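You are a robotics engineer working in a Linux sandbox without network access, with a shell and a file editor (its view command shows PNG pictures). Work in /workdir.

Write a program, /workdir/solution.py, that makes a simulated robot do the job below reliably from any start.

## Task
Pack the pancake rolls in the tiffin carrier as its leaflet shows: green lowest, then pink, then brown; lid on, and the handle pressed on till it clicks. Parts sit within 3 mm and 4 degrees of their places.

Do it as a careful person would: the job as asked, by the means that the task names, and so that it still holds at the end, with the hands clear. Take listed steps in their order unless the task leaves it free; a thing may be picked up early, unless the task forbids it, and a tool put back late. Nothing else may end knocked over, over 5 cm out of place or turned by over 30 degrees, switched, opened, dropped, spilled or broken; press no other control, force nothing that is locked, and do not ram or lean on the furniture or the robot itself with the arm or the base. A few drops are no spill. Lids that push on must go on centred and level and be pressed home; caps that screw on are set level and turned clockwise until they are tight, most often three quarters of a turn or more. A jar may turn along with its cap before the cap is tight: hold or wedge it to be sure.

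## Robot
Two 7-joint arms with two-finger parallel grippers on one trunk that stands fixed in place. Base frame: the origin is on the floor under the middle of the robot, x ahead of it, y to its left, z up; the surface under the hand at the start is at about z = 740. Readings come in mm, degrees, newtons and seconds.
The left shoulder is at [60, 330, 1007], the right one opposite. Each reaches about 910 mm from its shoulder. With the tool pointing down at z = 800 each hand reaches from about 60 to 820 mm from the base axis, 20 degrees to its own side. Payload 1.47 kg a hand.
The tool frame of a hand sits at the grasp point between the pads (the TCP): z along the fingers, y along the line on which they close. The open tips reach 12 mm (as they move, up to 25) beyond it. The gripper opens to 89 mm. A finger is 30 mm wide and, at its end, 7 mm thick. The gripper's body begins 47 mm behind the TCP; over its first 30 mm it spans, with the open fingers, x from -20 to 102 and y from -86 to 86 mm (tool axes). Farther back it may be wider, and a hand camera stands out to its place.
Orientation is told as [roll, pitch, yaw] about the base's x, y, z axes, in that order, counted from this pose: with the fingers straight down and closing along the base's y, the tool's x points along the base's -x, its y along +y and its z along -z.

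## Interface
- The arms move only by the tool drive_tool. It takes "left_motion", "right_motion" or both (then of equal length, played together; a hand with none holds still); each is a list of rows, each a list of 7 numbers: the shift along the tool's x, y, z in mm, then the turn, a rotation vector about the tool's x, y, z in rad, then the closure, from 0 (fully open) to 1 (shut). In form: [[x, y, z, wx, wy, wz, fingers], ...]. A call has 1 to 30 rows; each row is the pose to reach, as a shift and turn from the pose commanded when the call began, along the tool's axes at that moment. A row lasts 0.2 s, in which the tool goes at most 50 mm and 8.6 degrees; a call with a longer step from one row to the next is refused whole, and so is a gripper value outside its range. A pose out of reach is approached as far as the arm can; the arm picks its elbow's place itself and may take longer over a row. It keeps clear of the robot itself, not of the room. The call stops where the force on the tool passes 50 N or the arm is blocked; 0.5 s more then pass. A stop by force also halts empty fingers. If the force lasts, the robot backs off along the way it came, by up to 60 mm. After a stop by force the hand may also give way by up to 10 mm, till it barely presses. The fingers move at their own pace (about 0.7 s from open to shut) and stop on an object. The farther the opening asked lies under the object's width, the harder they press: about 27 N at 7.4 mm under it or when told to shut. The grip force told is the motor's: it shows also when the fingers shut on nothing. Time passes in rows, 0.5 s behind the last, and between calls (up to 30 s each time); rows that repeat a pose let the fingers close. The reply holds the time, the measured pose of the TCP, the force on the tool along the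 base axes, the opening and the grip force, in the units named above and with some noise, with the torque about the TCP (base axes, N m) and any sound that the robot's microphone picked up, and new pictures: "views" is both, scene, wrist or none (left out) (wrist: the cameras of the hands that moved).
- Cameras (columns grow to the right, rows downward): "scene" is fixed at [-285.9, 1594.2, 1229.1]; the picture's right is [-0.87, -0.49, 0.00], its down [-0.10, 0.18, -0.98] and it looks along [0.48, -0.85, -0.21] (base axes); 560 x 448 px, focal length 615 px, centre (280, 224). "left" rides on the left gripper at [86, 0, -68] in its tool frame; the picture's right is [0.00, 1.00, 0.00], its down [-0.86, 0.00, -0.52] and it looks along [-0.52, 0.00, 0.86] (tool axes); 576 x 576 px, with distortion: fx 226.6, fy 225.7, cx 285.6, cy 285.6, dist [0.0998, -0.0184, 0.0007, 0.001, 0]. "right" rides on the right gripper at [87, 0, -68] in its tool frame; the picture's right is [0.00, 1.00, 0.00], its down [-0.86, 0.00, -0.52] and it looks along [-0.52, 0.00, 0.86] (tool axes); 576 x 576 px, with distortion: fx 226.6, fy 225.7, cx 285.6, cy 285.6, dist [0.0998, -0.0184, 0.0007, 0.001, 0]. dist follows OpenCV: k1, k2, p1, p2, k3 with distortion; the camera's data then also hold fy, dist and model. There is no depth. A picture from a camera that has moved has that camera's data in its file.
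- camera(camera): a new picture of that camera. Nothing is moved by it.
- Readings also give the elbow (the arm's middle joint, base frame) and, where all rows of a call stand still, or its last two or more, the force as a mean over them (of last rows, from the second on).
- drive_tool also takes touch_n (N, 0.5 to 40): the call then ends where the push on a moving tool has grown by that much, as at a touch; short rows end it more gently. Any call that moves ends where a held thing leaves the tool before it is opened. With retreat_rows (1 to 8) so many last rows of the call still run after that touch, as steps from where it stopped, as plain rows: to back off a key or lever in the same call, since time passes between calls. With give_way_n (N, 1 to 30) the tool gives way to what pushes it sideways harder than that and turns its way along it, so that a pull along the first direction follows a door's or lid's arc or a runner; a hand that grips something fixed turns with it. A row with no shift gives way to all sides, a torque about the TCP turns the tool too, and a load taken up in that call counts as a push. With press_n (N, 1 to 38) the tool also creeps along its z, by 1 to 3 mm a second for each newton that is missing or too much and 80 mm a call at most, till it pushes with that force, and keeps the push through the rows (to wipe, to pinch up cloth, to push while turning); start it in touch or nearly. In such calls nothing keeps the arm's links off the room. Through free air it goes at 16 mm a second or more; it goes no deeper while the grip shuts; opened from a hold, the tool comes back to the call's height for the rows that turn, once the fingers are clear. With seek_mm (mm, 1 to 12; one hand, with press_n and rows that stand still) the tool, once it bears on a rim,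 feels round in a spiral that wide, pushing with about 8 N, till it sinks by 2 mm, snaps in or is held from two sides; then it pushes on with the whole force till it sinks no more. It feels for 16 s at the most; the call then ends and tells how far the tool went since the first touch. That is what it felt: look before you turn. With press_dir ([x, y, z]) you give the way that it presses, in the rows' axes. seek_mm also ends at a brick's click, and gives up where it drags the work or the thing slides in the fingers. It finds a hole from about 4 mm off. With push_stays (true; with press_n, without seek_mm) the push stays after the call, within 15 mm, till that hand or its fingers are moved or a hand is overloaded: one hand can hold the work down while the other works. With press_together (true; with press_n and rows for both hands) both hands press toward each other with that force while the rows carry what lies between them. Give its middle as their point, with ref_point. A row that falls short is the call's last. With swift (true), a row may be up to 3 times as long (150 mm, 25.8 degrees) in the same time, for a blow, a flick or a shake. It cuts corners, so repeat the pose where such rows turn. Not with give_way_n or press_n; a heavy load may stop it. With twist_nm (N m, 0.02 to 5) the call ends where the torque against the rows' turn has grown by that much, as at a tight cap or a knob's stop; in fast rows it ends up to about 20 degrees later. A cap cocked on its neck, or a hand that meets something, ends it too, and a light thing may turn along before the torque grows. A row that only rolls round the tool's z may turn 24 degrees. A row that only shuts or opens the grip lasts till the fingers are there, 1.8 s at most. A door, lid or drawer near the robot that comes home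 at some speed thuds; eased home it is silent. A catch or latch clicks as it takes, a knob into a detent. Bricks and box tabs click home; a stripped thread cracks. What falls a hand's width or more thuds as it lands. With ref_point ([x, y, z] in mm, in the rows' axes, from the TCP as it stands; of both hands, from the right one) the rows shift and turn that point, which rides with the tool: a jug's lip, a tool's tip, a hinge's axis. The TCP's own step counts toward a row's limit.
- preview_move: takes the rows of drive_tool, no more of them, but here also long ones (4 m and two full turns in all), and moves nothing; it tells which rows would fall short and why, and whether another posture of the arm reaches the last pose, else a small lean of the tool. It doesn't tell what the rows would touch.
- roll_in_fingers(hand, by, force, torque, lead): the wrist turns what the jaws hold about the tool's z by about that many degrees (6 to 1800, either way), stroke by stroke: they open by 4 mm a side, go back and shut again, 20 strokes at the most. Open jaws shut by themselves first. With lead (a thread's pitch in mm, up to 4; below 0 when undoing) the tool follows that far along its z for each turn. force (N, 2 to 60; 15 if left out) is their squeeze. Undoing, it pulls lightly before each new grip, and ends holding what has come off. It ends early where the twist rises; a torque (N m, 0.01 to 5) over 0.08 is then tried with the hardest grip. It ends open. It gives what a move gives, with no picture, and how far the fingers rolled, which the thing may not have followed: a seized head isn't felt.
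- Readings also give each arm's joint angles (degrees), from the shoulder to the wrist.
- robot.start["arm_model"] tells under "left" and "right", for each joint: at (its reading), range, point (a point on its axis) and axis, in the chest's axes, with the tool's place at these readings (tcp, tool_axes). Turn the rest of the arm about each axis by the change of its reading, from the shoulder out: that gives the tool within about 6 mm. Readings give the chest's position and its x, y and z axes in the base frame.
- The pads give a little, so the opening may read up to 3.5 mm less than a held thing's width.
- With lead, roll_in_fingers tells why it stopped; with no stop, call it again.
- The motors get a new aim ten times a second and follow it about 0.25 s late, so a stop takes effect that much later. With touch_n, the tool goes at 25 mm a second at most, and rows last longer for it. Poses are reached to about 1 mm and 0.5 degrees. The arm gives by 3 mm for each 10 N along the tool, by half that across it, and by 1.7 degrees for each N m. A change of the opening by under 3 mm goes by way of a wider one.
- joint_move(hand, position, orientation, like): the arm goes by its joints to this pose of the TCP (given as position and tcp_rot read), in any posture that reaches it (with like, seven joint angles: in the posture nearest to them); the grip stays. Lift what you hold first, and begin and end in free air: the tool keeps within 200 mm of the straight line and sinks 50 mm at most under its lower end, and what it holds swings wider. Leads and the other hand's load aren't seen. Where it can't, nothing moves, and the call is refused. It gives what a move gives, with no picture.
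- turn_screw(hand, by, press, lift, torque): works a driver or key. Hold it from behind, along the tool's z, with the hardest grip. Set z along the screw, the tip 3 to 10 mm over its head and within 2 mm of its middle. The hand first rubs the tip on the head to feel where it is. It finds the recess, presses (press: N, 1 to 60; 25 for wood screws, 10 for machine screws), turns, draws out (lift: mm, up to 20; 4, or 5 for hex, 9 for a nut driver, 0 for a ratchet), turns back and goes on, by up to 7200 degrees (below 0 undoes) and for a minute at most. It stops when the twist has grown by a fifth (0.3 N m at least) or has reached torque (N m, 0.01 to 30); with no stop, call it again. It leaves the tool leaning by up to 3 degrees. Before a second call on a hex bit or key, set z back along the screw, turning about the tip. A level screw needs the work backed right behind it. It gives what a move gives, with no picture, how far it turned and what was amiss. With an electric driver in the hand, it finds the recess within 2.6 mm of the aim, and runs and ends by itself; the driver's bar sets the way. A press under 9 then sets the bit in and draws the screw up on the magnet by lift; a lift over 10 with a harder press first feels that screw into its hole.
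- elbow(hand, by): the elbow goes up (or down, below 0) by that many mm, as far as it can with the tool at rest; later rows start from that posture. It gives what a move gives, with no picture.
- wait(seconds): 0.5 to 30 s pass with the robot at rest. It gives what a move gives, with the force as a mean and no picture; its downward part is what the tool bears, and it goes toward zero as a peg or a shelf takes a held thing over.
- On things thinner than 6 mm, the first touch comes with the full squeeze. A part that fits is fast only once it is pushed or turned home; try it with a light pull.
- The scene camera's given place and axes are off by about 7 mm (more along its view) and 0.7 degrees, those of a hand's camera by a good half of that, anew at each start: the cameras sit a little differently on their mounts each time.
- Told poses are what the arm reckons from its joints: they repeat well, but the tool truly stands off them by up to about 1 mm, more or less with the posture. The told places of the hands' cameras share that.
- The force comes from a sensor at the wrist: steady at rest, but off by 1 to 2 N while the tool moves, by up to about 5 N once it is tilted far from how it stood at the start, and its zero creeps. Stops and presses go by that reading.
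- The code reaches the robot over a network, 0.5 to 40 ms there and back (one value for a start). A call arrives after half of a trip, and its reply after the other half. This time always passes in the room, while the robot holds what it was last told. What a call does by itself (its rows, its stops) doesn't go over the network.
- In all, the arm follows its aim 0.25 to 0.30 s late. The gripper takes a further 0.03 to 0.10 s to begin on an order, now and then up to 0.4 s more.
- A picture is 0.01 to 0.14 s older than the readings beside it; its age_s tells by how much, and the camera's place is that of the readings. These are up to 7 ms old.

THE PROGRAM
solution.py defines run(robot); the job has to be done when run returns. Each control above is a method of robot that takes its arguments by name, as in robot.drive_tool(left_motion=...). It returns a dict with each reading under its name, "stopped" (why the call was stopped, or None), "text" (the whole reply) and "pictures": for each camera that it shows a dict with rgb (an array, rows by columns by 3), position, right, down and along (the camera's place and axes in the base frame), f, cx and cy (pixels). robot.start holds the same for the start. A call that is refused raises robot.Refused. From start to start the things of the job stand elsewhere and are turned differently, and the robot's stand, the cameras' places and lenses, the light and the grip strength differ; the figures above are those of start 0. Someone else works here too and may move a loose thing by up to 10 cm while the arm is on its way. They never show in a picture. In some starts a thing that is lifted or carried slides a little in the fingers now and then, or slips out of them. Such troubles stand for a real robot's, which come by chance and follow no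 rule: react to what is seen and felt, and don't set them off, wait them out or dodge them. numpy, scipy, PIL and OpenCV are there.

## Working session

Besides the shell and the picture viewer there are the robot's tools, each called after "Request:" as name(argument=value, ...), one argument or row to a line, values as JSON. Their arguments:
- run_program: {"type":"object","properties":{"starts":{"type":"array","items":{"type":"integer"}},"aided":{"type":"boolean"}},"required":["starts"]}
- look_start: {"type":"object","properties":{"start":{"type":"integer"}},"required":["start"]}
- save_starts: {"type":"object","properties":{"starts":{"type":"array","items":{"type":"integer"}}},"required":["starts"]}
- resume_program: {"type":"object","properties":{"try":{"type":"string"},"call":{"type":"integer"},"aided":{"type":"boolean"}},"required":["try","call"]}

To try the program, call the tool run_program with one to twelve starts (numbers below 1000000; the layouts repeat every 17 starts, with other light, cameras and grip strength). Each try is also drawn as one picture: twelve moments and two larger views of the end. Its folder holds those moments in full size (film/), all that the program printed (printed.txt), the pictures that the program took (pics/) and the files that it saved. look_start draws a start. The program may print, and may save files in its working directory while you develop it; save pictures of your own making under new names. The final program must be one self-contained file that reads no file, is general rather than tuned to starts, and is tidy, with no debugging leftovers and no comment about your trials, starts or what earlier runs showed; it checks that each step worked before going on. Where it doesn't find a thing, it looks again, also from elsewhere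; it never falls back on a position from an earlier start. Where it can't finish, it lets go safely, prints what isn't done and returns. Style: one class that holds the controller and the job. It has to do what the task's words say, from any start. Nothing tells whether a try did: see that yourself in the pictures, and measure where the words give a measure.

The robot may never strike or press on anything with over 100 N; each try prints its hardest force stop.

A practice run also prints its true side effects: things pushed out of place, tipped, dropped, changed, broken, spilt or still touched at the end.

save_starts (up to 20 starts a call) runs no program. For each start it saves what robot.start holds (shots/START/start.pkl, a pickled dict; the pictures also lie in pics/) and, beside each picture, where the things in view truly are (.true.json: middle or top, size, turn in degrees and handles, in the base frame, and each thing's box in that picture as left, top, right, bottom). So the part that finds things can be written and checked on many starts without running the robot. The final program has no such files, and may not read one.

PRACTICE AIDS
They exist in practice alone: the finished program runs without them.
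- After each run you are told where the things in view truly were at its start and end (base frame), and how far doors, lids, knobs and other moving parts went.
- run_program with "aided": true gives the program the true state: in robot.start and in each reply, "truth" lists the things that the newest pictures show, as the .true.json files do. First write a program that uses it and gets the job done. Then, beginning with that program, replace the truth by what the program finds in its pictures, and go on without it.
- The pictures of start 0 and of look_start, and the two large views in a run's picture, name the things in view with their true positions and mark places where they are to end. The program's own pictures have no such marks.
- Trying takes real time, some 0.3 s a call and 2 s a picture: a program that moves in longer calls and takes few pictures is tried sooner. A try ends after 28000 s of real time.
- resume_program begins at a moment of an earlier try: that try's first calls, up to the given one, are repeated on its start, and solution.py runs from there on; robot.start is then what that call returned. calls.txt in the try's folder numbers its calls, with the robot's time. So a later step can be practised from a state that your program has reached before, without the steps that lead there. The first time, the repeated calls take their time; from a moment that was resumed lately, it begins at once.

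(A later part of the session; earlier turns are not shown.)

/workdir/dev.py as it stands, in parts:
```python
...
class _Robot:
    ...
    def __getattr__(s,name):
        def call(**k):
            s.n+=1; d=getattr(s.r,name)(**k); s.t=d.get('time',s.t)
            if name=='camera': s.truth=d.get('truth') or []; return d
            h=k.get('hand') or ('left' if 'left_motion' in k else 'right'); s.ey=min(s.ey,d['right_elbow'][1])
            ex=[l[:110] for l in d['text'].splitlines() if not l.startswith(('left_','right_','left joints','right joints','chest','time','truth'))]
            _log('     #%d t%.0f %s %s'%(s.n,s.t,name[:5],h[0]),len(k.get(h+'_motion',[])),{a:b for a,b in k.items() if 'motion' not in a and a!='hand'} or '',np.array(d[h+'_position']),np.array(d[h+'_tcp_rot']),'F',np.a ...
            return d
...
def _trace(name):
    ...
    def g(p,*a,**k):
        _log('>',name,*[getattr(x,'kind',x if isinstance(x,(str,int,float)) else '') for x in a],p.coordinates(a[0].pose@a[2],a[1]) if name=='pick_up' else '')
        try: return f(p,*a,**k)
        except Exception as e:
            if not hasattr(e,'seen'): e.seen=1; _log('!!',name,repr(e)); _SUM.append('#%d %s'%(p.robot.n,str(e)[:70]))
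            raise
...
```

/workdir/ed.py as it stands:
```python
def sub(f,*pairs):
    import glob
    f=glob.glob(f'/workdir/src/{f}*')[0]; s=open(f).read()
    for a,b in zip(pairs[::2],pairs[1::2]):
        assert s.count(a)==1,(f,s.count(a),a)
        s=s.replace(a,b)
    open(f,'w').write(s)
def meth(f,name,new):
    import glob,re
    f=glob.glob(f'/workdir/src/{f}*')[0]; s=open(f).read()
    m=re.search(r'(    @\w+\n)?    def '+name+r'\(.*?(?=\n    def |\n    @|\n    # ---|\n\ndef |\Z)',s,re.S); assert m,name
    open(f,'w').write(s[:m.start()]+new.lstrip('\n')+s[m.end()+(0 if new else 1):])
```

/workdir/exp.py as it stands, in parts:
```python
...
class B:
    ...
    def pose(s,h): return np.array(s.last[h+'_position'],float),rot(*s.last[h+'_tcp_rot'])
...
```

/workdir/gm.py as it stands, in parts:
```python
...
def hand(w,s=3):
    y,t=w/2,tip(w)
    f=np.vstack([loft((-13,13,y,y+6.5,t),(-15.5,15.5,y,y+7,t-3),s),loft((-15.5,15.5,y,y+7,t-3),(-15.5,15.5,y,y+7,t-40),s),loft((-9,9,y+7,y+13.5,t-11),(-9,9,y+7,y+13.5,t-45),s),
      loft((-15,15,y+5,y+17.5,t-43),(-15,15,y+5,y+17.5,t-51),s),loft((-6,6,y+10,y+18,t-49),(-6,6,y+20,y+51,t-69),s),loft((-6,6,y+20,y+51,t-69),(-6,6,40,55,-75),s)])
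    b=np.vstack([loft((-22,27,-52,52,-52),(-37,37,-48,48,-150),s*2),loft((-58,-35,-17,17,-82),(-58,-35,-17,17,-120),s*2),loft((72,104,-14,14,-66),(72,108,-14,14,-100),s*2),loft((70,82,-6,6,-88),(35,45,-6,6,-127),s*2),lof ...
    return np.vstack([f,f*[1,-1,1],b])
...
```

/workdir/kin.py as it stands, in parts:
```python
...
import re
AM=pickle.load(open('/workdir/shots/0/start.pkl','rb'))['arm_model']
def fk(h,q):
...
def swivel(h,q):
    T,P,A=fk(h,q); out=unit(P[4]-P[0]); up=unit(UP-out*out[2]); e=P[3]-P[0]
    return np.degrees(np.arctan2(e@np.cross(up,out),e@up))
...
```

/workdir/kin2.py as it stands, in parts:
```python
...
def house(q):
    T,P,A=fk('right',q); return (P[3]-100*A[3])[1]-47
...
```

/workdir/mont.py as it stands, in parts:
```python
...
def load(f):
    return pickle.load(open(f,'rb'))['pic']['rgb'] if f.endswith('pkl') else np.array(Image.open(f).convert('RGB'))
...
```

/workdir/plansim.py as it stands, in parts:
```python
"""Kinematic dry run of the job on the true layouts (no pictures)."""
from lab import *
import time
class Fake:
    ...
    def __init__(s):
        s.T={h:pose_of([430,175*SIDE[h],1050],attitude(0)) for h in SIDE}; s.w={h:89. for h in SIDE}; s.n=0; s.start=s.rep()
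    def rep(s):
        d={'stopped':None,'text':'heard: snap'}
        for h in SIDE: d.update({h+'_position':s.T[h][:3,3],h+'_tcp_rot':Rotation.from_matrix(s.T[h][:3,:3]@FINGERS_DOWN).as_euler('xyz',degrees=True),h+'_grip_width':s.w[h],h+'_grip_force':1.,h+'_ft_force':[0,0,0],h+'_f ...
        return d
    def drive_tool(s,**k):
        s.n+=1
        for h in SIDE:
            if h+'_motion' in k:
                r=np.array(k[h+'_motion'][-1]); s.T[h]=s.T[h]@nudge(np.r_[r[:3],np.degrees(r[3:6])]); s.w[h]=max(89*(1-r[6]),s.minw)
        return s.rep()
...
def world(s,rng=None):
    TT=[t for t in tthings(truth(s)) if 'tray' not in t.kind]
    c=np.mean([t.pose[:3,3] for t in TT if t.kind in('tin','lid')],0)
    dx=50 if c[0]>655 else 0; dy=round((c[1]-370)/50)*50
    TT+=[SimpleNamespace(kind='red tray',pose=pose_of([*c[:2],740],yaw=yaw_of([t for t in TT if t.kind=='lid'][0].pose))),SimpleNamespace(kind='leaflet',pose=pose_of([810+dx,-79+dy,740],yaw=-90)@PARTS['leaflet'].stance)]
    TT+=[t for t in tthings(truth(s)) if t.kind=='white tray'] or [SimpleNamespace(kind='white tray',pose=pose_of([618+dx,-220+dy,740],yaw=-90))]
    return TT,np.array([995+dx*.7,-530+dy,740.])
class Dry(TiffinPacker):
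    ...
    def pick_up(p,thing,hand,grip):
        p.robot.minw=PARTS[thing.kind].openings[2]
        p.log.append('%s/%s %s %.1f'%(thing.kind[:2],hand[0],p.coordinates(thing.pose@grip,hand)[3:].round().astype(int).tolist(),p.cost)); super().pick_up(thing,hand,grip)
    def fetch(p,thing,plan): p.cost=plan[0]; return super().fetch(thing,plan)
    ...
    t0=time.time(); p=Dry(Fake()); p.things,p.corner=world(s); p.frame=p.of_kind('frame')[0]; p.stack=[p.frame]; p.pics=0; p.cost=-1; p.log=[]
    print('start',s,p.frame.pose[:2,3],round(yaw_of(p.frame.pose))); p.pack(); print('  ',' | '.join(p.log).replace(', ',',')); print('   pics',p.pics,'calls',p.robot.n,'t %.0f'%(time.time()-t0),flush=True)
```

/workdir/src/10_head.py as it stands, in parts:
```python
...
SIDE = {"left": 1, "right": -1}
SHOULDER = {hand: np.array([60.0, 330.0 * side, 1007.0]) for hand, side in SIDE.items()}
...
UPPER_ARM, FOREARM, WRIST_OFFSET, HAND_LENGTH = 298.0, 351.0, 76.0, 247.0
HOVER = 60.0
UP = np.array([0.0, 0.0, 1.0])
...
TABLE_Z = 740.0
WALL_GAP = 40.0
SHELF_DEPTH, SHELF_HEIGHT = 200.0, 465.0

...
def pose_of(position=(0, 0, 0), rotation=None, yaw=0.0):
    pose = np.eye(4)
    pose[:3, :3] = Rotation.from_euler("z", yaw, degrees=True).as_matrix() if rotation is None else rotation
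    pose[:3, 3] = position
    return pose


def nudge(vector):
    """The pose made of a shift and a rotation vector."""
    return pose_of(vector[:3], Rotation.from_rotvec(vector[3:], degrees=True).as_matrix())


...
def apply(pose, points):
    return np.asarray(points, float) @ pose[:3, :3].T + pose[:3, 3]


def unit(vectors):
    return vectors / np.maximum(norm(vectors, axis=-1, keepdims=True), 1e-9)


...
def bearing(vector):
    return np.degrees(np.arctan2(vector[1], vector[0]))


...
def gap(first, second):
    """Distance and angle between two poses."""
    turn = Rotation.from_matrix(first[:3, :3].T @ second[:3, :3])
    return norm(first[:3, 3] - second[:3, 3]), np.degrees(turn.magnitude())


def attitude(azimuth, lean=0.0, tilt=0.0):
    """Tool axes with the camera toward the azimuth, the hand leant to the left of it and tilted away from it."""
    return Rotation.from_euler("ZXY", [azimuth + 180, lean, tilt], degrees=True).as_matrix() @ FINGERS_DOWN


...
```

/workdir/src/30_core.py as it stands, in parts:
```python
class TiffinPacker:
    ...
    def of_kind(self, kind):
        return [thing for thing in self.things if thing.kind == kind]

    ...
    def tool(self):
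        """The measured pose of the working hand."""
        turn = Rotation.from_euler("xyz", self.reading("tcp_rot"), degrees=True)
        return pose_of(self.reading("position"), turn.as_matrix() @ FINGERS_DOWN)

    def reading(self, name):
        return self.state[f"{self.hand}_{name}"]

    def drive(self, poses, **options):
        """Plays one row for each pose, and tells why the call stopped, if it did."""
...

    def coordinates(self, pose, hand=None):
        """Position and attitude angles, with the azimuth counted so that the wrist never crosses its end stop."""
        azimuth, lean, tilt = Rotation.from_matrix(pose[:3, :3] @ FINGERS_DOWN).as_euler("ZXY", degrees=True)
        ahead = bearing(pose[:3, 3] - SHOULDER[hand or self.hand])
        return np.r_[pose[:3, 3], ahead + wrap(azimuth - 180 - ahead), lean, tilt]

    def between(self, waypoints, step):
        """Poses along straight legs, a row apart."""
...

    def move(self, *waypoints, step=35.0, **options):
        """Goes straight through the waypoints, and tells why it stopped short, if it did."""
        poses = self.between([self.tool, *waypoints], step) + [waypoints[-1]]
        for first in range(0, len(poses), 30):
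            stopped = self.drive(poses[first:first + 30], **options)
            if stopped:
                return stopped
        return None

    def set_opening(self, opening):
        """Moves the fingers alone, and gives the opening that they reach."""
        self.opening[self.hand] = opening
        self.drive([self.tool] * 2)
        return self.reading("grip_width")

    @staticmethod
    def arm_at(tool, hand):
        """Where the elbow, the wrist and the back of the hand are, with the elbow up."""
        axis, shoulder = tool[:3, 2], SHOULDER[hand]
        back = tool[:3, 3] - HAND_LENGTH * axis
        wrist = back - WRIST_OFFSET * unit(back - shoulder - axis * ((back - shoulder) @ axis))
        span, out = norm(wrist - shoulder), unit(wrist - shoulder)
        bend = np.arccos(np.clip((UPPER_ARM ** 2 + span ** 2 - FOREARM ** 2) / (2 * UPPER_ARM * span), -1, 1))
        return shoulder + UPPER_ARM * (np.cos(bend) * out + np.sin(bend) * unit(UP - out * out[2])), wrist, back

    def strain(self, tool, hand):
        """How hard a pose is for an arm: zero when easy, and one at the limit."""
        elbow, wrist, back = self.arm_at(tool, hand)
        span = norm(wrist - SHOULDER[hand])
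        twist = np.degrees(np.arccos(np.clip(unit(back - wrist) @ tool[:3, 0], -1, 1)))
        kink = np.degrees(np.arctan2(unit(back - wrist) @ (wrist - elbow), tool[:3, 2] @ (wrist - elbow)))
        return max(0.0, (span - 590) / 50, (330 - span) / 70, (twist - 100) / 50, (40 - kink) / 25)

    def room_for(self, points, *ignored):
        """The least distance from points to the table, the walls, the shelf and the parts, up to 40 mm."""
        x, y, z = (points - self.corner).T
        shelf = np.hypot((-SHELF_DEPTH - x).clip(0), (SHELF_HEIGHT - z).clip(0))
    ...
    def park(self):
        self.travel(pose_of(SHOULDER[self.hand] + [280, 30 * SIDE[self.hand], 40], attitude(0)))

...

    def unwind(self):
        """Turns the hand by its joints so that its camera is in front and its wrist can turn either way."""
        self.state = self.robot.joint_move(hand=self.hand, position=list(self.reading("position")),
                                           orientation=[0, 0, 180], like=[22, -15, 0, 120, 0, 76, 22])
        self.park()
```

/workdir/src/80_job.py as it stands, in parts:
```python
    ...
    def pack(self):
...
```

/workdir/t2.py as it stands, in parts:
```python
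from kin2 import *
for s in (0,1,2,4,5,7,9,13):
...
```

```bash
cd /workdir && export OMP_NUM_THREADS=1 OPENBLAS_NUM_THREADS=1 && python - <<'E'
from ed import *
sub('10','HOVER = 60.0','ELBOW_SWING = 28.0\nHOVER = 60.0','WALL_GAP = 40.0','WALL_GAP = 28.0','200.0, 465.0','180.0, 485.0')
meth('30','move','''
    def move(self, *waypoints, step=35.0, **options):
        """Goes straight through the waypoints, and tells why it stopped short, if it did."""
        poses = self.between([self.tool, *waypoints], step) + [waypoints[-1]]
        for some in np.array_split(poses, np.ceil(len(poses) / (12 if step > 20 else 30))):
            stopped = self.drive(some, **options)
            if stopped:
                return stopped
            if step > 20:
                self.mind_elbow()
        return None

    def mind_elbow(self):
        """Keeps the elbow swung inward, where the forearm stays off the side wall."""
        drift = self.reading("elbow") - self.arm_at(self.tool, self.hand)[0]
        if norm(drift) > 35 and abs(drift[2]) > 8:
            self.state = self.robot.elbow(hand=self.hand, by=-float(drift[2]))
''')
meth('30','arm_at','''
    @staticmethod
    def arm_at(tool, hand):
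        """Where the elbow, the wrist and the back of the hand are for a pose of the tool."""
        axis, shoulder, swing = tool[:3, 2], SHOULDER[hand], np.radians(ELBOW_SWING * SIDE[hand])
        back, elbow = tool[:3, 3] - HAND_LENGTH * axis, shoulder + [50, -120 * SIDE[hand], 120]
        for _ in range(2):
            wrist = back - WRIST_OFFSET * unit(back - elbow - axis * ((back - elbow) @ axis))
            span, out = norm(wrist - shoulder), unit(wrist - shoulder)
            bend = np.arccos(np.clip((UPPER_ARM ** 2 + span ** 2 - FOREARM ** 2) / (2 * UPPER_ARM * span), -1, 1))
            aside = unit(np.cos(swing) * (UP - out * out[2]) + np.sin(swing) * np.array([out[1], -out[0], 0]))
            elbow = shoulder + UPPER_ARM * (np.cos(bend) * out + np.sin(bend) * aside)
        return elbow, wrist, back
''')
meth('30','unwind','''
    def unwind(self):
        """Brings the arm by its joints into a posture with the elbow inward and the camera in front."""
        self.state = self.robot.joint_move(hand=self.hand, position=[540, 240 * SIDE[self.hand], TABLE_Z + 340],
                                           orientation=[0, 0, 180], like=[89, 16, -88, 97, 16, 82, 0])
        self.park()
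''')
sub('30','''        ahead = bearing(pose[:3, 3] - SHOULDER[hand or self.hand])
''','''        ahead = bearing(pose[:3, 3] - SHOULDER[self.hand]) + 15 * SIDE[self.hand]
''','def coordinates(self, pose, hand=None)','def coordinates(self, pose)')
s=open('dev.py').read().replace('p.coordinates(a[0].pose@a[2],a[1])','p.coordinates(a[0].pose@a[2])')
s=s.replace("s.ey=min(s.ey,d['right_elbow'][1])","s.ey=min(s.ey,d['right_elbow'][1]) if s.n>5 else 0")
open('dev.py','w').write(s)
s=open('plansim.py').read().replace('from lab import *','from kin2 import *').replace('thing.pose@grip,hand)','thing.pose@grip)')
s=s.replace("s.T={h:pose_of([430,175*SIDE[h],1050],attitude(0)) for h in SIDE};","s.T={h:pose_of([540,240*SIDE[h],1080],attitude(0)) for h in SIDE}; s.q={h:ik(h,[89,16,-88,97,16,82,0],s.T[h]) for h in SIDE}; s.Q=[]; s.ne=0;")
s=s.replace("TiffinPacker.arm_at(s.T[h],h)[0]","fk(h,s.q[h])[1][3]")
s=s.replace("""                r=np.array(k[h+'_motion'][-1]);""","""                for r in np.array(k[h+'_motion']):
                    g=s.T[h]@nudge(np.r_[r[:3],np.degrees(r[3:6])]); s.q[h]=ik(h,s.q[h],g,n=2)
                    s.Q.append([*s.q[h],-SIDE[h]*swivel(h,s.q[h]),house(s.q['right']),gap(fk(h,s.q[h])[0],g)[0]])
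                r=np.array(k[h+'_motion'][-1]);""")
s=s.replace("    minw=0\n","""    minw=0
    def elbow(s,hand,by):
        s.ne+=1; q=s.q[hand]; z=fk(hand,q)[1][3,2]+by
        for _ in range(60):
            _,P,A=fk(hand,q); nv=np.linalg.svd(np.c_[np.cross(A,s.T[hand][:3,3]-P)/1000,A*.3].T)[2][-1]
            if abs(P[3,2]-z)<1: break
            q=ik(hand,q+nv*np.clip((z-P[3,2])/(fk(hand,q+nv)[1][3,2]-P[3,2]),-4,4),s.T[hand],n=1)
        s.q[hand]=q; return s.rep()
""")
s+="; Q=np.array(p.robot.Q); print('   ',Q.min(0).round().astype(int),Q.max(0).round().astype(int),'elbows',p.robot.ne)\n"
s=s.replace("flush=True)\n;","flush=True);")
open('plansim.py','w').write(s)
E
(python plansim.py 0 1 2 3 4 5 6 7 8 > /tmp/p1.txt 2>&1 &  python plansim.py 9 10 11 12 13 14 15 16 > /tmp/p2.txt 2>&1; wait); cat /tmp/p1.txt /tmp/p2.txt | grep -v '|' | grep -v packed
```

```text
start 0 [485.  60.] -86
   pics 69 calls 199 t 46
    [  27  -68 -171   50  -78    6 -110  -63 -657    0] [ 221   65  -24  146   65  103  108   64 -223   15] elbows 66
start 1 [652. 112.] -96
   pics 72 calls 200 t 54
    [  29  -63 -162   46  -80    7  -95  -69 -672    0] [ 219   61  -24  141   65  105  135   50 -177    5] elbows 57
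start 2 [587.  65.] 87
   pics 69 calls 199 t 49
    [  16  -61 -167   39  -59   16 -117  -65 -665    0] [ 192   75   -1  148   70   98  128   58 -192  144] elbows 53
start 3 [614.  63.] -8
   pics 69 calls 206 t 52
    [  15  -64 -166   61  -83   10 -130  -69 -672    0] [ 189   62  -11  148   75  106  164   52 -222   38] elbows 57
start 4 [655. 120.] -90
   pics 72 calls 210 t 51
    [  29  -67 -162   41  -72    7  -88  -69 -672    0] [ 205   60  -24  146  100  100  143   49 -185   32] elbows 67
start 5 [638. 110.] -87
   pics 69 calls 204 t 46
    [   6  -63 -164   49  -76    2 -104  -68 -670    0] [ 204   71  -17  146   87   99  148   54 -190   11] elbows 52
start 6 [448.  41.] -3
   pics 69 calls 204 t 65
    [  14  -57 -167   68  -80    7 -112  -59 -653    0] [ 213   61  -13  145   65   95  137   56 -293  197] elbows 67
start 7 [657. 108.] -89
   pics 69 calls 203 t 51
    [  20  -73 -167   46  -67    7 -119  -72 -675    0] [ 213   62   -7  146   66  101  120   51 -194  120] elbows 52
start 8 [609.  61.] -84
   pics 72 calls 215 t 51
    [-163  -64 -162   53  -81   10 -103  -68 -670    0] [ 191   61  179  150   59   99   94   54 -199   20] elbows 63
start 9 [680.  54.] -19
   pics 69 calls 203 t 45
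    [-152  -62 -181   55  -64   15 -124  -62 -634    0] [ 216   63  162  148   85   96  137   51 -216  176] elbows 53
start 10 [723.  63.] 94
   pics 69 calls 202 t 41
    [ -155 -1775 -2740  -270 -1293  -488  -108  -180  -669     0] [4854  617  156 3591 4064  962 4054  178 -206 1285] elbows 53
start 11 [608.  70.] -90
   pics 72 calls 200 t 51
    [  16  -63 -160   65  -71   16 -108  -69 -671    0] [ 196   61  -10  151   79  100  100   52 -172   35] elbows 45
start 12 [608.  70.] -90
   pics 69 calls 203 t 49
    [-344  -62 -163   65  -70   23 -115  -67 -669    0] [ 195   62  336  151   59   99  135   51 -195    9] elbows 60
start 13 [416. -36.] -95
   pics 69 calls 208 t 46
    [-127  -65 -176   58  -75   20 -130  -66 -680    0] [ 182   66  151  155   86   94  116   58 -211   31] elbows 75
start 14 [595.  41.] -90
   pics 69 calls 205 t 48
    [  21  -63 -332   46  -76   18 -108  -61 -573    0] [ 324   61   -7  154   67   96  107   59 -155   54] elbows 61
start 15 [655.   6.] -89
   pics 72 calls 221 t 57
    [-156  -65 -157   52  -73    9 -112  -66 -668    0] [ 187   66  163  152   99  109  141   57 -163  144] elbows 67
start 16 [744.  51.] 178
   pics 69 calls 204 t 48
    [ -325   -87  -303 -1390 -1165  -237 -1341  -178  -665     0] [3758 1143 4122  454  583 2368 1172  180  -73 1446] elbows 61
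```

```bash
cd /workdir && export OMP_NUM_THREADS=1 OPENBLAS_NUM_THREADS=1 && cat > t2.py <<'E'
from plansim import *
class F2(Fake):
    def drive_tool(s,**k):
        n=len(s.Q); r=super().drive_tool(**k); h='left' if 'left_motion' in k else 'right'
        Q=np.array(s.Q[n:])
        if np.ptp(Q[:,7])>8: print(s.n,h[0],p.coordinates(s.T[h]).round(),Q[:,7].round().astype(int),Q[-1,:7].round().astype(int))
        if Q[:,7].min()<-5: raise SystemExit
        return r
    def elbow(s,hand,by):
        a=swivel(hand,s.q[hand]); r=super().elbow(hand,by); print('   elbow',hand[0],round(by),round(-SIDE[hand]*a),round(-SIDE[hand]*swivel(hand,s.q[hand]))); return r
s=int(sys.argv[1])
p=Dry(F2()); p.things,p.corner=world(s); p.frame=p.of_kind('frame')[0]; p.stack=[p.frame]; p.pics=0; p.cost=-1; p.log=[]; p.pack()
E
python t2.py 0 | tail -25; python t2.py 1 | tail -12
```

```text
1 l [ 340.  360. 1047.   -0.    0.    0.] [20 19 26 30 34 36 38 38 38 38] [ 129   48 -150  136   22   87  -31]
   elbow l 13 38 28
2 r [ 340. -360. 1047.    0.    0.    0.] [20 19 26 31 34 36 38 38 38 38] [ 129   48 -150  136   22   87  -31]
   elbow r 13 38 28
3 r [ 390. -120.  944.    0.    0.   11.] [28 33 36 39 42 44 45 45 46] [ 147   45 -119  141   41   59    2]
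   elbow r 42 46 28
5 r [ 377. -180.  970.    0.    0.    9.] [25 21 17 15 18 21 23 24 24] [ 170   35 -147  145   19   58   10]
6 r [ 340. -360. 1047.   -0.    0.    0.] [23 22 19 16 13  9  9  9] [ 162   40 -171  138    6   82  -12]
   elbow r -15 9 28
7 l [484. 275. 928.  27.   0.   7.] [28 29 30 29 27 25 21] [ 123   21 -117  135   20   51   20]
8 l [580. 218. 848.  45.   0.  12.] [15 14 21 26 26 26] [ 70  30 -59 118  23  41  45]
12 l [570. 208. 914.   4.  -0.  15.] [26 25 24 22 19 17 15 12 10] [ 75  11 -62 124   8  37  13]
   elbow l -25 10 28
13 l [546. 183. 914. -52.   0.  18.] [24 21 18 15 12  9  8  7] [ 83   7 -71 127  29  39 -59]
   elbow l -26 7 28
15 l [415.  60. 979. -86.   0.  12.] [20 18 15 12 11 19 25 30 35 34 34] [ 135   31 -113  125   43   69  -83]
22 l [529.  96. 842. -86.   0.  -0.] [25 25 25 27 31 34 35 35] [ 83  39 -65 112  42  58 -88]
24 l [ 410.  228. 1006.  -43.    0.    0.] [29 29 28 29 31 35 38 41 43] [ 128   42 -127  130   32   80  -56]
   elbow l 29 43 28
26 r [ 539. -157.  930.   39.    9.   13.] [28 29 29 28 27 24 21 16 10 -1] [ 133   -1 -112  128   -8   36  -13]
   elbow r -28 -1 -28
27 r [716.  23. 826.  74.  17.  25.] [-28 -30 -33 -36 -39 -42 -46 -49 -49 -49] [ 169  -65 -123   79  -65   37  -19]
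1 l [ 340.  360. 1047.   -0.    0.    0.] [20 19 26 30 34 36 38 38 38 38] [ 129   48 -150  136   22   87  -31]
   elbow l 13 38 28
2 r [ 340. -360. 1047.    0.    0.    0.] [20 19 26 31 34 36 38 38 38 38] [ 129   48 -150  136   22   87  -31]
   elbow r 13 38 28
4 r [594. 112. 867.   0.   0.  20.] [25 26 28 31 34 36 39 41 41 41] [ 80  54 -54  81  36  49  25]
   elbow r 25 41 27
5 r [ 460. -138.  962.   -0.    0.    9.] [ 27  25  23  20  17  13   8   0  -9 -17] [ 87 -19 -55 130 -25  55  45]
```

```bash
cd /workdir && export OMP_NUM_THREADS=1 OPENBLAS_NUM_THREADS=1 && python - <<'E'
from ed import *
sub('10','ELBOW_SWING = 28.0','ELBOW_SWING = 33.0')
meth('30','mind_elbow','')
meth('30','move','''
    def move(self, *waypoints, step=35.0, **options):
        """Goes straight through the waypoints, and tells why it stopped short, if it did."""
        poses = self.between([self.tool, *waypoints], step) + [waypoints[-1]]
        while poses:
            count = self.mind_elbow(poses[:30]) if step > 20 else 30
            stopped = self.drive(poses[:count], **options)
            if stopped:
                return stopped
            poses = poses[count:]
        return None

    def links(self, joints):
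        """A point on each joint's axis, the axes and the tool's pose, for joint angles of the working arm."""
        model, points, axes = self.robot.start["arm_model"][self.hand], [], []
        link = pose_of(self.robot.start["chest position"])
        for angle, point, axis in zip(np.subtract(joints, model["at"]), model["point"], model["axis"]):
            points.append(apply(link, point))
            axes.append(link[:3, :3] @ axis)
            turn = Rotation.from_rotvec(np.multiply(axis, angle), degrees=True).as_matrix()
            link = link @ pose_of(point - turn @ point, turn)
        return np.array(points), np.array(axes), link @ pose_of(model["tcp"], np.transpose(model["tool_axes"]))

    def swing(self, joints):
        """How far the elbow is swung inward, and how much higher it would be at its usual swing."""
        shoulder, _, _, elbow, wrist, _, _ = self.links(joints)[0]
        inward = unit(np.cross(wrist - shoulder, UP))
        upward = unit(np.cross(inward, wrist - shoulder))
        offset = [(elbow - shoulder) @ upward, (elbow - shoulder) @ inward * SIDE[self.hand]]
        return bearing(offset), (norm(offset) * np.cos(np.radians(ELBOW_SWING)) - offset[0]) * upward[2]

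    def mind_elbow(self, poses):
        """Keeps the elbow inward, off the side wall. Tells through how many of the poses it will stay there."""
        swing, rise = self.swing(self.reading("joint angles"))
        if abs(swing - ELBOW_SWING) > 10 and abs(rise) > 5:
            self.state = self.robot.elbow(hand=self.hand, by=float(rise))
        joints = np.array(self.reading("joint angles"), float)
        allowed = max(18.0, abs(self.swing(joints)[0] - ELBOW_SWING) + 4)
        for count, pose in enumerate(poses):
            points, axes, tool = self.links(joints)
            miss = np.r_[(pose - tool)[:3, 3], Rotation.from_matrix(pose[:3, :3] @ tool[:3, :3].T).as_rotvec()]
            jacobian = np.c_[np.cross(axes, tool[:3, 3] - points), axes].T
            joints += np.degrees(np.linalg.pinv(jacobian) @ miss)
            if abs(self.swing(joints)[0] - ELBOW_SWING) > allowed:
                return max(count, 1)
        return len(poses)
''')
s=open('plansim.py').read().replace("s.start=s.rep()","s.start={**s.rep(),'arm_model':AM,'chest position':[0,0,1007]}")
open('plansim.py','w').write(s)
import pickle; print(list(pickle.load(open('shots/0/start.pkl','rb'))))
E
(python plansim.py 0 1 2 3 4 5 6 7 8 > /tmp/p1.txt 2>&1 &  python plansim.py 9 10 11 12 13 14 15 16 > /tmp/p2.txt 2>&1; wait); cat /tmp/p1.txt /tmp/p2.txt | grep -v '|' | grep -v packed | paste - - -
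```

```text
['stopped', 'text', 'time', 'left_position', 'left_tcp_rot', 'left_ft_force', 'left_ft_torque', 'left_grip_width', 'left_grip_force', 'left_joint angles', 'left_elbow', 'right_position', 'right_tcp_rot', 'right_ft_force', 'right_ft_torque', 'right_grip_width', 'right_grip_force', 'right_joint angles', 'right_elbow', 'chest position', 'chest axes', 'pictures', 'arm_model']
start 0 [485.  60.] -86	Not done: tin, green, tin, pink, tin, brown, lid, handle ('left_joint angles').	Traceback (most recent call last):
  File "/workdir/plansim.py", line 54, in <module>	                                                                     ~~~~~~^^	  File "<string>", line 1242, in pack
  File "<string>", line 542, in park	  File "<string>", line 537, in travel	  File "<string>", line 419, in move
  File "<string>", line 447, in mind_elbow	  File "<string>", line 386, in reading	KeyError: 'left_joint angles'
start 9 [680.  54.] -19	Not done: tin, green, tin, pink, tin, brown, lid, handle ('left_joint angles').	Traceback (most recent call last):
  File "/workdir/plansim.py", line 54, in <module>	                                                                     ~~~~~~^^	  File "<string>", line 1242, in pack
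  File "<string>", line 542, in park	  File "<string>", line 537, in travel	  File "<string>", line 419, in move
  File "<string>", line 447, in mind_elbow	  File "<string>", line 386, in reading	KeyError: 'left_joint angles'
```

```bash
cd /workdir && export OMP_NUM_THREADS=1 OPENBLAS_NUM_THREADS=1 && sed -i "s/h+'_elbow':/h+'_joint angles':s.q[h],h+'_elbow':/" plansim.py
(python plansim.py 0 1 2 3 4 5 6 7 8 > /tmp/p1.txt 2>&1 &  python plansim.py 9 10 11 12 13 14 15 16 > /tmp/p2.txt 2>&1; wait); cat /tmp/p1.txt /tmp/p2.txt | grep -v '|' | grep -v packed | paste - - -
```

```text
start 0 [485.  60.] -86	   pics 69 calls 191 t 51	    [  24   14 -166   49    2   19 -111   15 -402    0] [ 190   71  -31  145   89  104   70   51 -164    1] elbows 53
start 1 [652. 112.] -96	   pics 72 calls 188 t 57	    [  13   14 -161   46  -11   17 -124   15 -400    0] [ 151   71  -24  140   83   97   94   51 -177    1] elbows 36
start 2 [587.  65.] 87	   pics 69 calls 194 t 53	    [  21   11 -166   38   -4   22 -109   14 -408    0] [ 162   71  -23  149   68   98  110   51 -171    3] elbows 53
start 3 [614.  63.] -8	   pics 69 calls 194 t 64	    [  23   13 -161   61  -18   11 -106   14 -403    0] [ 158   61  -25  148   92  106  118   51 -195    0] elbows 42
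start 4 [655. 120.] -90	   pics 72 calls 198 t 56	    [  13   15 -158   38  -13    9 -114   15 -413    0] [ 146   67  -26  143  100   90  100   51 -174    2] elbows 44
start 5 [638. 110.] -87	   pics 69 calls 191 t 47	    [  14   14 -160   47   -5   25 -106   15 -406    0] [ 151   76  -29  144   92   98  106   51 -162    0] elbows 42
start 6 [448.  41.] -3	   pics 69 calls 206 t 62	    [  11    7 -165   71  -18   21 -122    6 -416    0] [ 169   64  -44  144   94  100   86   51 -205    1] elbows 62
start 7 [657. 108.] -89	   pics 69 calls 186 t 50	    [  13   16 -162   48  -13   31 -130   15 -425    0] [ 162   66  -22  146   86   93  103   51 -181    1] elbows 42
start 8 [609.  61.] -84	   pics 72 calls 213 t 52	    [  19   14 -163   50   -3   11 -114   14 -415    0] [ 164   66  -21  150   64   93   86   51 -164    1] elbows 54
start 9 [680.  54.] -19	   pics 69 calls 191 t 50	    [  24   13 -162   52   -2   18 -121   15 -405    0] [ 149   66  -22  153  107   96  113   51 -202    1] elbows 44
start 10 [723.  63.] 94	   pics 69 calls 190 t 42	    [  20   14 -157   29  -10   -4 -132   15 -407    0] [ 147   71  -23  148  102  100  108   51 -198    3] elbows 45
start 11 [608.  70.] -90	   pics 72 calls 197 t 53	    [  21   15 -159   50  -12   20 -110   15 -417    0] [ 166   64  -26  151   90   94  110   51 -175    0] elbows 45
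start 12 [608.  70.] -90	   pics 69 calls 199 t 56	    [  24   13 -160   50   -3   25 -115   14 -416    0] [ 164   62  -33  152   69   95  112   51 -192    1] elbows 45
start 13 [416. -36.] -95	   pics 69 calls 222 t 49	    [  15   14 -167   58  -20   23 -130   15 -450    0] [ 180   70  -37  156   88   96   83   51 -216    1] elbows 75
start 14 [595.  41.] -90	   pics 69 calls 203 t 54	    [  21   14 -161   46   -5   19 -108   15 -408    0] [ 167   68  -29  154   66   93   92   51 -146    1] elbows 52
start 15 [655.   6.] -89	   pics 72 calls 208 t 59	    [  18   12 -159   51  -11   18 -112   12 -427    0] [ 159   73  -24  152   99  104  111   51 -154    1] elbows 56
start 16 [744.  51.] 178	   pics 69 calls 201 t 48	    [  12   12 -157   32  -14   15 -136   12 -419    0] [ 148   73  -19  152  112   99  109   51 -200    2] elbows 53
```

```bash
cd /workdir && cat src/*.py dev.py > solution.py && grep -c "def mind_elbow" solution.py
```

```text
1
```

Request:
run_program(
  starts=[0,1,10],
  aided=true,
)

```text
start 0: the program ran to its end; ended at 184 s after 108 calls; force stops 3, the hardest at 69 N; side effects: none; picture: runs/012_start0/film.png
truly, at the start (base frame, mm): carrier frame middle [485.0, 60.0, 830.0], turned -86.0 degrees; enamel tin middle [543.0, 280.0, 766.0], turned -135.0 degrees; green pancake roll middle [745.0, 44.0, 752.0], turned 74.0 degrees; green pancake roll middle [579.0, -120.0, 756.0], turned 148.0 degrees; green pancake roll middle [325.0, -117.0, 752.0], turned 90.0 degrees; enamel tin middle [543.0, 460.0, 766.0], turned -135.0 degrees; pink pancake roll middle [518.0, -206.0, 756.0], turned -161.0 degrees; pink pancake roll middle [424.0, -350.0, 752.0], turned -21.0 degrees; pink pancake roll middle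 [651.0, -218.0, 756.0], turned -77.0 degrees; enamel tin middle [717.0, 280.0, 766.0], turned -135.0 degrees; brown pancake roll middle [687.0, -423.0, 752.0], turned 39.0 degrees; brown pancake roll middle [619.0, 88.0, 752.0], turned -96.0 degrees; brown pancake roll middle [587.0, -305.0, 756.0], turned -20.0 degrees; enamel lid middle [717.0, 460.0, 762.0], turned -90.0 degrees; carrier handle middle [728.0, -220.0, 778.0], turned -90.0 degrees; white parts tray middle [618.0, -220.0, 746.0], turned -90.0 degrees
truly, at the end (base frame, mm): carrier frame middle [463.0, 82.0, 830.0], turned -163.0 degrees; enamel tin middle [464.0, 81.0, 767.0], turned -163.0 degrees; green pancake roll middle [745.0, 44.0, 752.0], turned 74.0 degrees; green pancake roll middle [579.0, -120.0, 756.0], turned 148.0 degrees; green pancake roll middle [325.0, -117.0, 752.0], turned 90.0 degrees; enamel tin middle [543.0, 461.0, 766.0], turned -135.0 degrees; pink pancake roll middle [518.0, -206.0, 756.0], turned -161.0 degrees; pink pancake roll middle [424.0, -350.0, 752.0], turned -21.0 degrees; pink pancake roll middle [651.0, -218.0, 756.0], turned -77.0 degrees; enamel tin middle [717.0, 281.0, 766.0], turned -135.0 degrees; brown pancake roll middle [687.0, -423.0, 752.0], turned 39.0 degrees; brown pancake roll middle [619.0, 88.0, 752.0], turned -96.0 degrees; brown pancake roll middle [587.0, -305.0, 756.0], turned -20.0 degrees; enamel lid middle [717.0, 461.0, 762.0], turned -90.0 degrees; carrier handle middle [728.0, -220.0, 778.0], turned -90.0 degrees; red parts tray middle [630.0, 372.0, 746.0], turned -90.0 degrees
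Once more: the fingers met something beside the tin.
Once more: the hand did not get there (None).
Once more: the hand did not get there (stopped in row 3 (left hand): the force on the tool passed its limit at 69 N (the readings are from after the stop); the commanded pose is now the measured one).
Once more: the hand did not get there (None).
Once more: the hand did not get there (None).
Once more: the hand did not get there (stopped in row 3 (left hand): the force on the tool passed its limit at 59 N (the readings are from after the stop); the commanded pose is now the measured one).
Once more: the hand did not get there (stopped in row 3 (left hand): the force on the tool passed its limit at 52 N (the readings are from after the stop); the commanded pose is now the measured one).
Once more: the carrier has been moved.
Not done: tin, green, tin, pink, tin, brown, lid, handle (too many attempts went wrong).

start 1: the program ran to its end; ended at 718 s after 331 calls; force stops 0; side effects: none; picture: runs/012_start1/film.png
truly, at the start (base frame, mm): carrier frame middle [652.0, 112.0, 830.0], turned -96.0 degrees; enamel tin middle [593.0, 330.0, 766.0], turned -135.0 degrees; green pancake roll middle [494.0, 121.0, 752.0], turned -23.0 degrees; green pancake roll middle [559.0, -262.0, 756.0], turned -27.0 degrees; green pancake roll middle [776.0, 116.0, 752.0], turned 63.0 degrees; enamel tin middle [593.0, 510.0, 766.0], turned -135.0 degrees; pink pancake roll middle [628.0, -51.0, 756.0], turned 68.0 degrees; pink pancake roll middle [648.0, -153.0, 756.0], turned -108.0 degrees; pink pancake roll middle [765.0, -297.0, 756.0], turned 9.0 degrees; enamel tin middle [767.0, 330.0, 766.0], turned -135.0 degrees; brown pancake roll middle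 [411.0, -93.0, 752.0], turned 49.0 degrees; brown pancake roll middle [476.0, 35.0, 752.0], turned 137.0 degrees; brown pancake roll middle [404.0, -312.0, 752.0], turned 0.0 degrees; enamel lid middle [767.0, 510.0, 762.0], turned -90.0 degrees; carrier handle middle [719.0, -108.0, 778.0], turned -79.0 degrees; white parts tray middle [668.0, -170.0, 746.0], turned -90.0 degrees
truly, at the end (base frame, mm): carrier frame middle [652.0, 112.0, 830.0], turned -96.0 degrees; enamel tin middle [652.0, 112.0, 767.0], turned -96.0 degrees; green pancake roll middle [494.0, 121.0, 752.0], turned -23.0 degrees; green pancake roll middle [648.0, 69.0, 761.0], turned -6.0 degrees; green pancake roll middle [411.0, -1.0, 752.0], turned -5.0 degrees; enamel tin middle [593.0, 510.0, 766.0], turned -135.0 degrees; pink pancake roll middle [628.0, -51.0, 756.0], turned 68.0 degrees; pink pancake roll middle [648.0, -153.0, 756.0], turned -108.0 degrees; pink pancake roll middle [765.0, -297.0, 756.0], turned 9.0 degrees; enamel tin middle [767.0, 330.0, 766.0], turned -135.0 degrees; brown pancake roll middle [411.0, -93.0, 752.0], turned 49.0 degrees; brown pancake roll middle [476.0, 35.0, 752.0], turned 137.0 degrees; brown pancake roll middle [404.0, -312.0, 752.0], turned 0.0 degrees; enamel lid middle [767.0, 510.0, 762.0], turned -90.0 degrees; carrier handle middle [719.0, -108.0, 778.0], turned -79.0 degrees
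Once more: the green is not in the hand.
Once more: the green needed another grip.
Once more: the green needed another grip.
Once more: the green needed another grip.
Once more: the green needed another grip.
Once more: the green needed another grip.
Once more: the green needed another grip.
Once more: the green needed another grip.
Once more: the green needed another grip.
Once more: the green needed another grip.
Once more: the green needed another grip.
Once more: the green needed another grip.
Once more: the green needed another grip.
Once more: the green needed another grip.
Once more: the green needed another grip.
Not done: green, tin, pink, tin, brown, lid, handle (too many attempts went wrong).

start 10: the program ran to its end; ended at 388 s after 230 calls; force stops 0; side effects: rantang green0 is still touched; picture: runs/012_start10/film.png
truly, at the start (base frame, mm): carrier frame middle [723.0, 63.0, 830.0], turned 94.0 degrees; enamel tin middle [593.0, 280.0, 766.0], turned -135.0 degrees; green pancake roll middle [568.0, -106.0, 756.0], turned -3.0 degrees; green pancake roll middle [562.0, -292.0, 756.0], turned 132.0 degrees; green pancake roll middle [675.0, -191.0, 756.0], turned 1.0 degrees; enamel tin middle [593.0, 460.0, 766.0], turned -135.0 degrees; pink pancake roll middle [495.0, 68.0, 752.0], turned -85.0 degrees; pink pancake roll middle [457.0, -214.0, 752.0], turned 84.0 degrees; pink pancake roll middle [676.0, -287.0, 756.0], turned -139.0 degrees; enamel tin middle [767.0, 280.0, 766.0], turned -135.0 degrees; brown pancake roll middle [568.0, -220.0, 756.0], turned -1.0 degrees; brown pancake roll middle [765.0, -153.0, 756.0], turned 50.0 degrees; brown pancake roll middle [585.0, -357.0, 756.0], turned 3.0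 degrees; enamel lid middle [767.0, 460.0, 762.0], turned -90.0 degrees; carrier handle middle [763.0, -336.0, 776.0], turned -103.0 degrees; white parts tray middle [668.0, -220.0, 746.0], turned -90.0 degrees
truly, at the end (base frame, mm): carrier frame middle [723.0, 63.0, 830.0], turned 94.0 degrees; enamel tin middle [724.0, 65.0, 767.0], turned 95.0 degrees; green pancake roll middle [331.0, 360.0, 1023.0], turned -1.0 degrees; green pancake roll middle [562.0, -292.0, 756.0], turned 132.0 degrees; green pancake roll middle [721.0, 107.0, 761.0], turned 6.0 degrees; enamel tin middle [593.0, 460.0, 766.0], turned -135.0 degrees; pink pancake roll middle [495.0, 68.0, 752.0], turned -85.0 degrees; pink pancake roll middle [457.0, -214.0, 752.0], turned 84.0 degrees; pink pancake roll middle [676.0, -287.0, 756.0], turned -139.0 degrees; enamel tin middle [767.0, 280.0, 766.0], turned -135.0 degrees; brown pancake roll middle [568.0, -220.0, 756.0], turned -1.0 degrees; brown pancake roll middle [765.0, -153.0, 756.0], turned 50.0 degrees; brown pancake roll middle [585.0, -357.0, 756.0], turned 3.0 degrees; enamel lid middle [767.0, 460.0, 762.0], turned -90.0 degrees; carrier handle middle [763.0, -336.0, 776.0], turned -103.0 degrees
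Once more: the carrier did not show where it was.
Once more: the green needs another grip.
Once more: the roll met something on its way into the tin.
Once more: the roll met something on its way into the tin.
Once more: the roll met something on its way into the tin.
Once more: the roll met something on its way into the tin.
Once more: the roll met something on its way into the tin.
Once more: the roll met something on its way into the tin.
Once more: the roll met something on its way into the tin.
Once more: the roll met something on its way into the tin.
Once more: the green needs another grip.
Once more: the roll met something on its way into the tin.
Once more: the roll met something on its way into the tin.
Once more: the roll met something on its way into the tin.
Once more: the roll met something on its way into the tin.
Once more: the roll met something on its way into the tin.
Not done: green, tin, pink, tin, brown, lid, handle (too many attempts went wrong).
```

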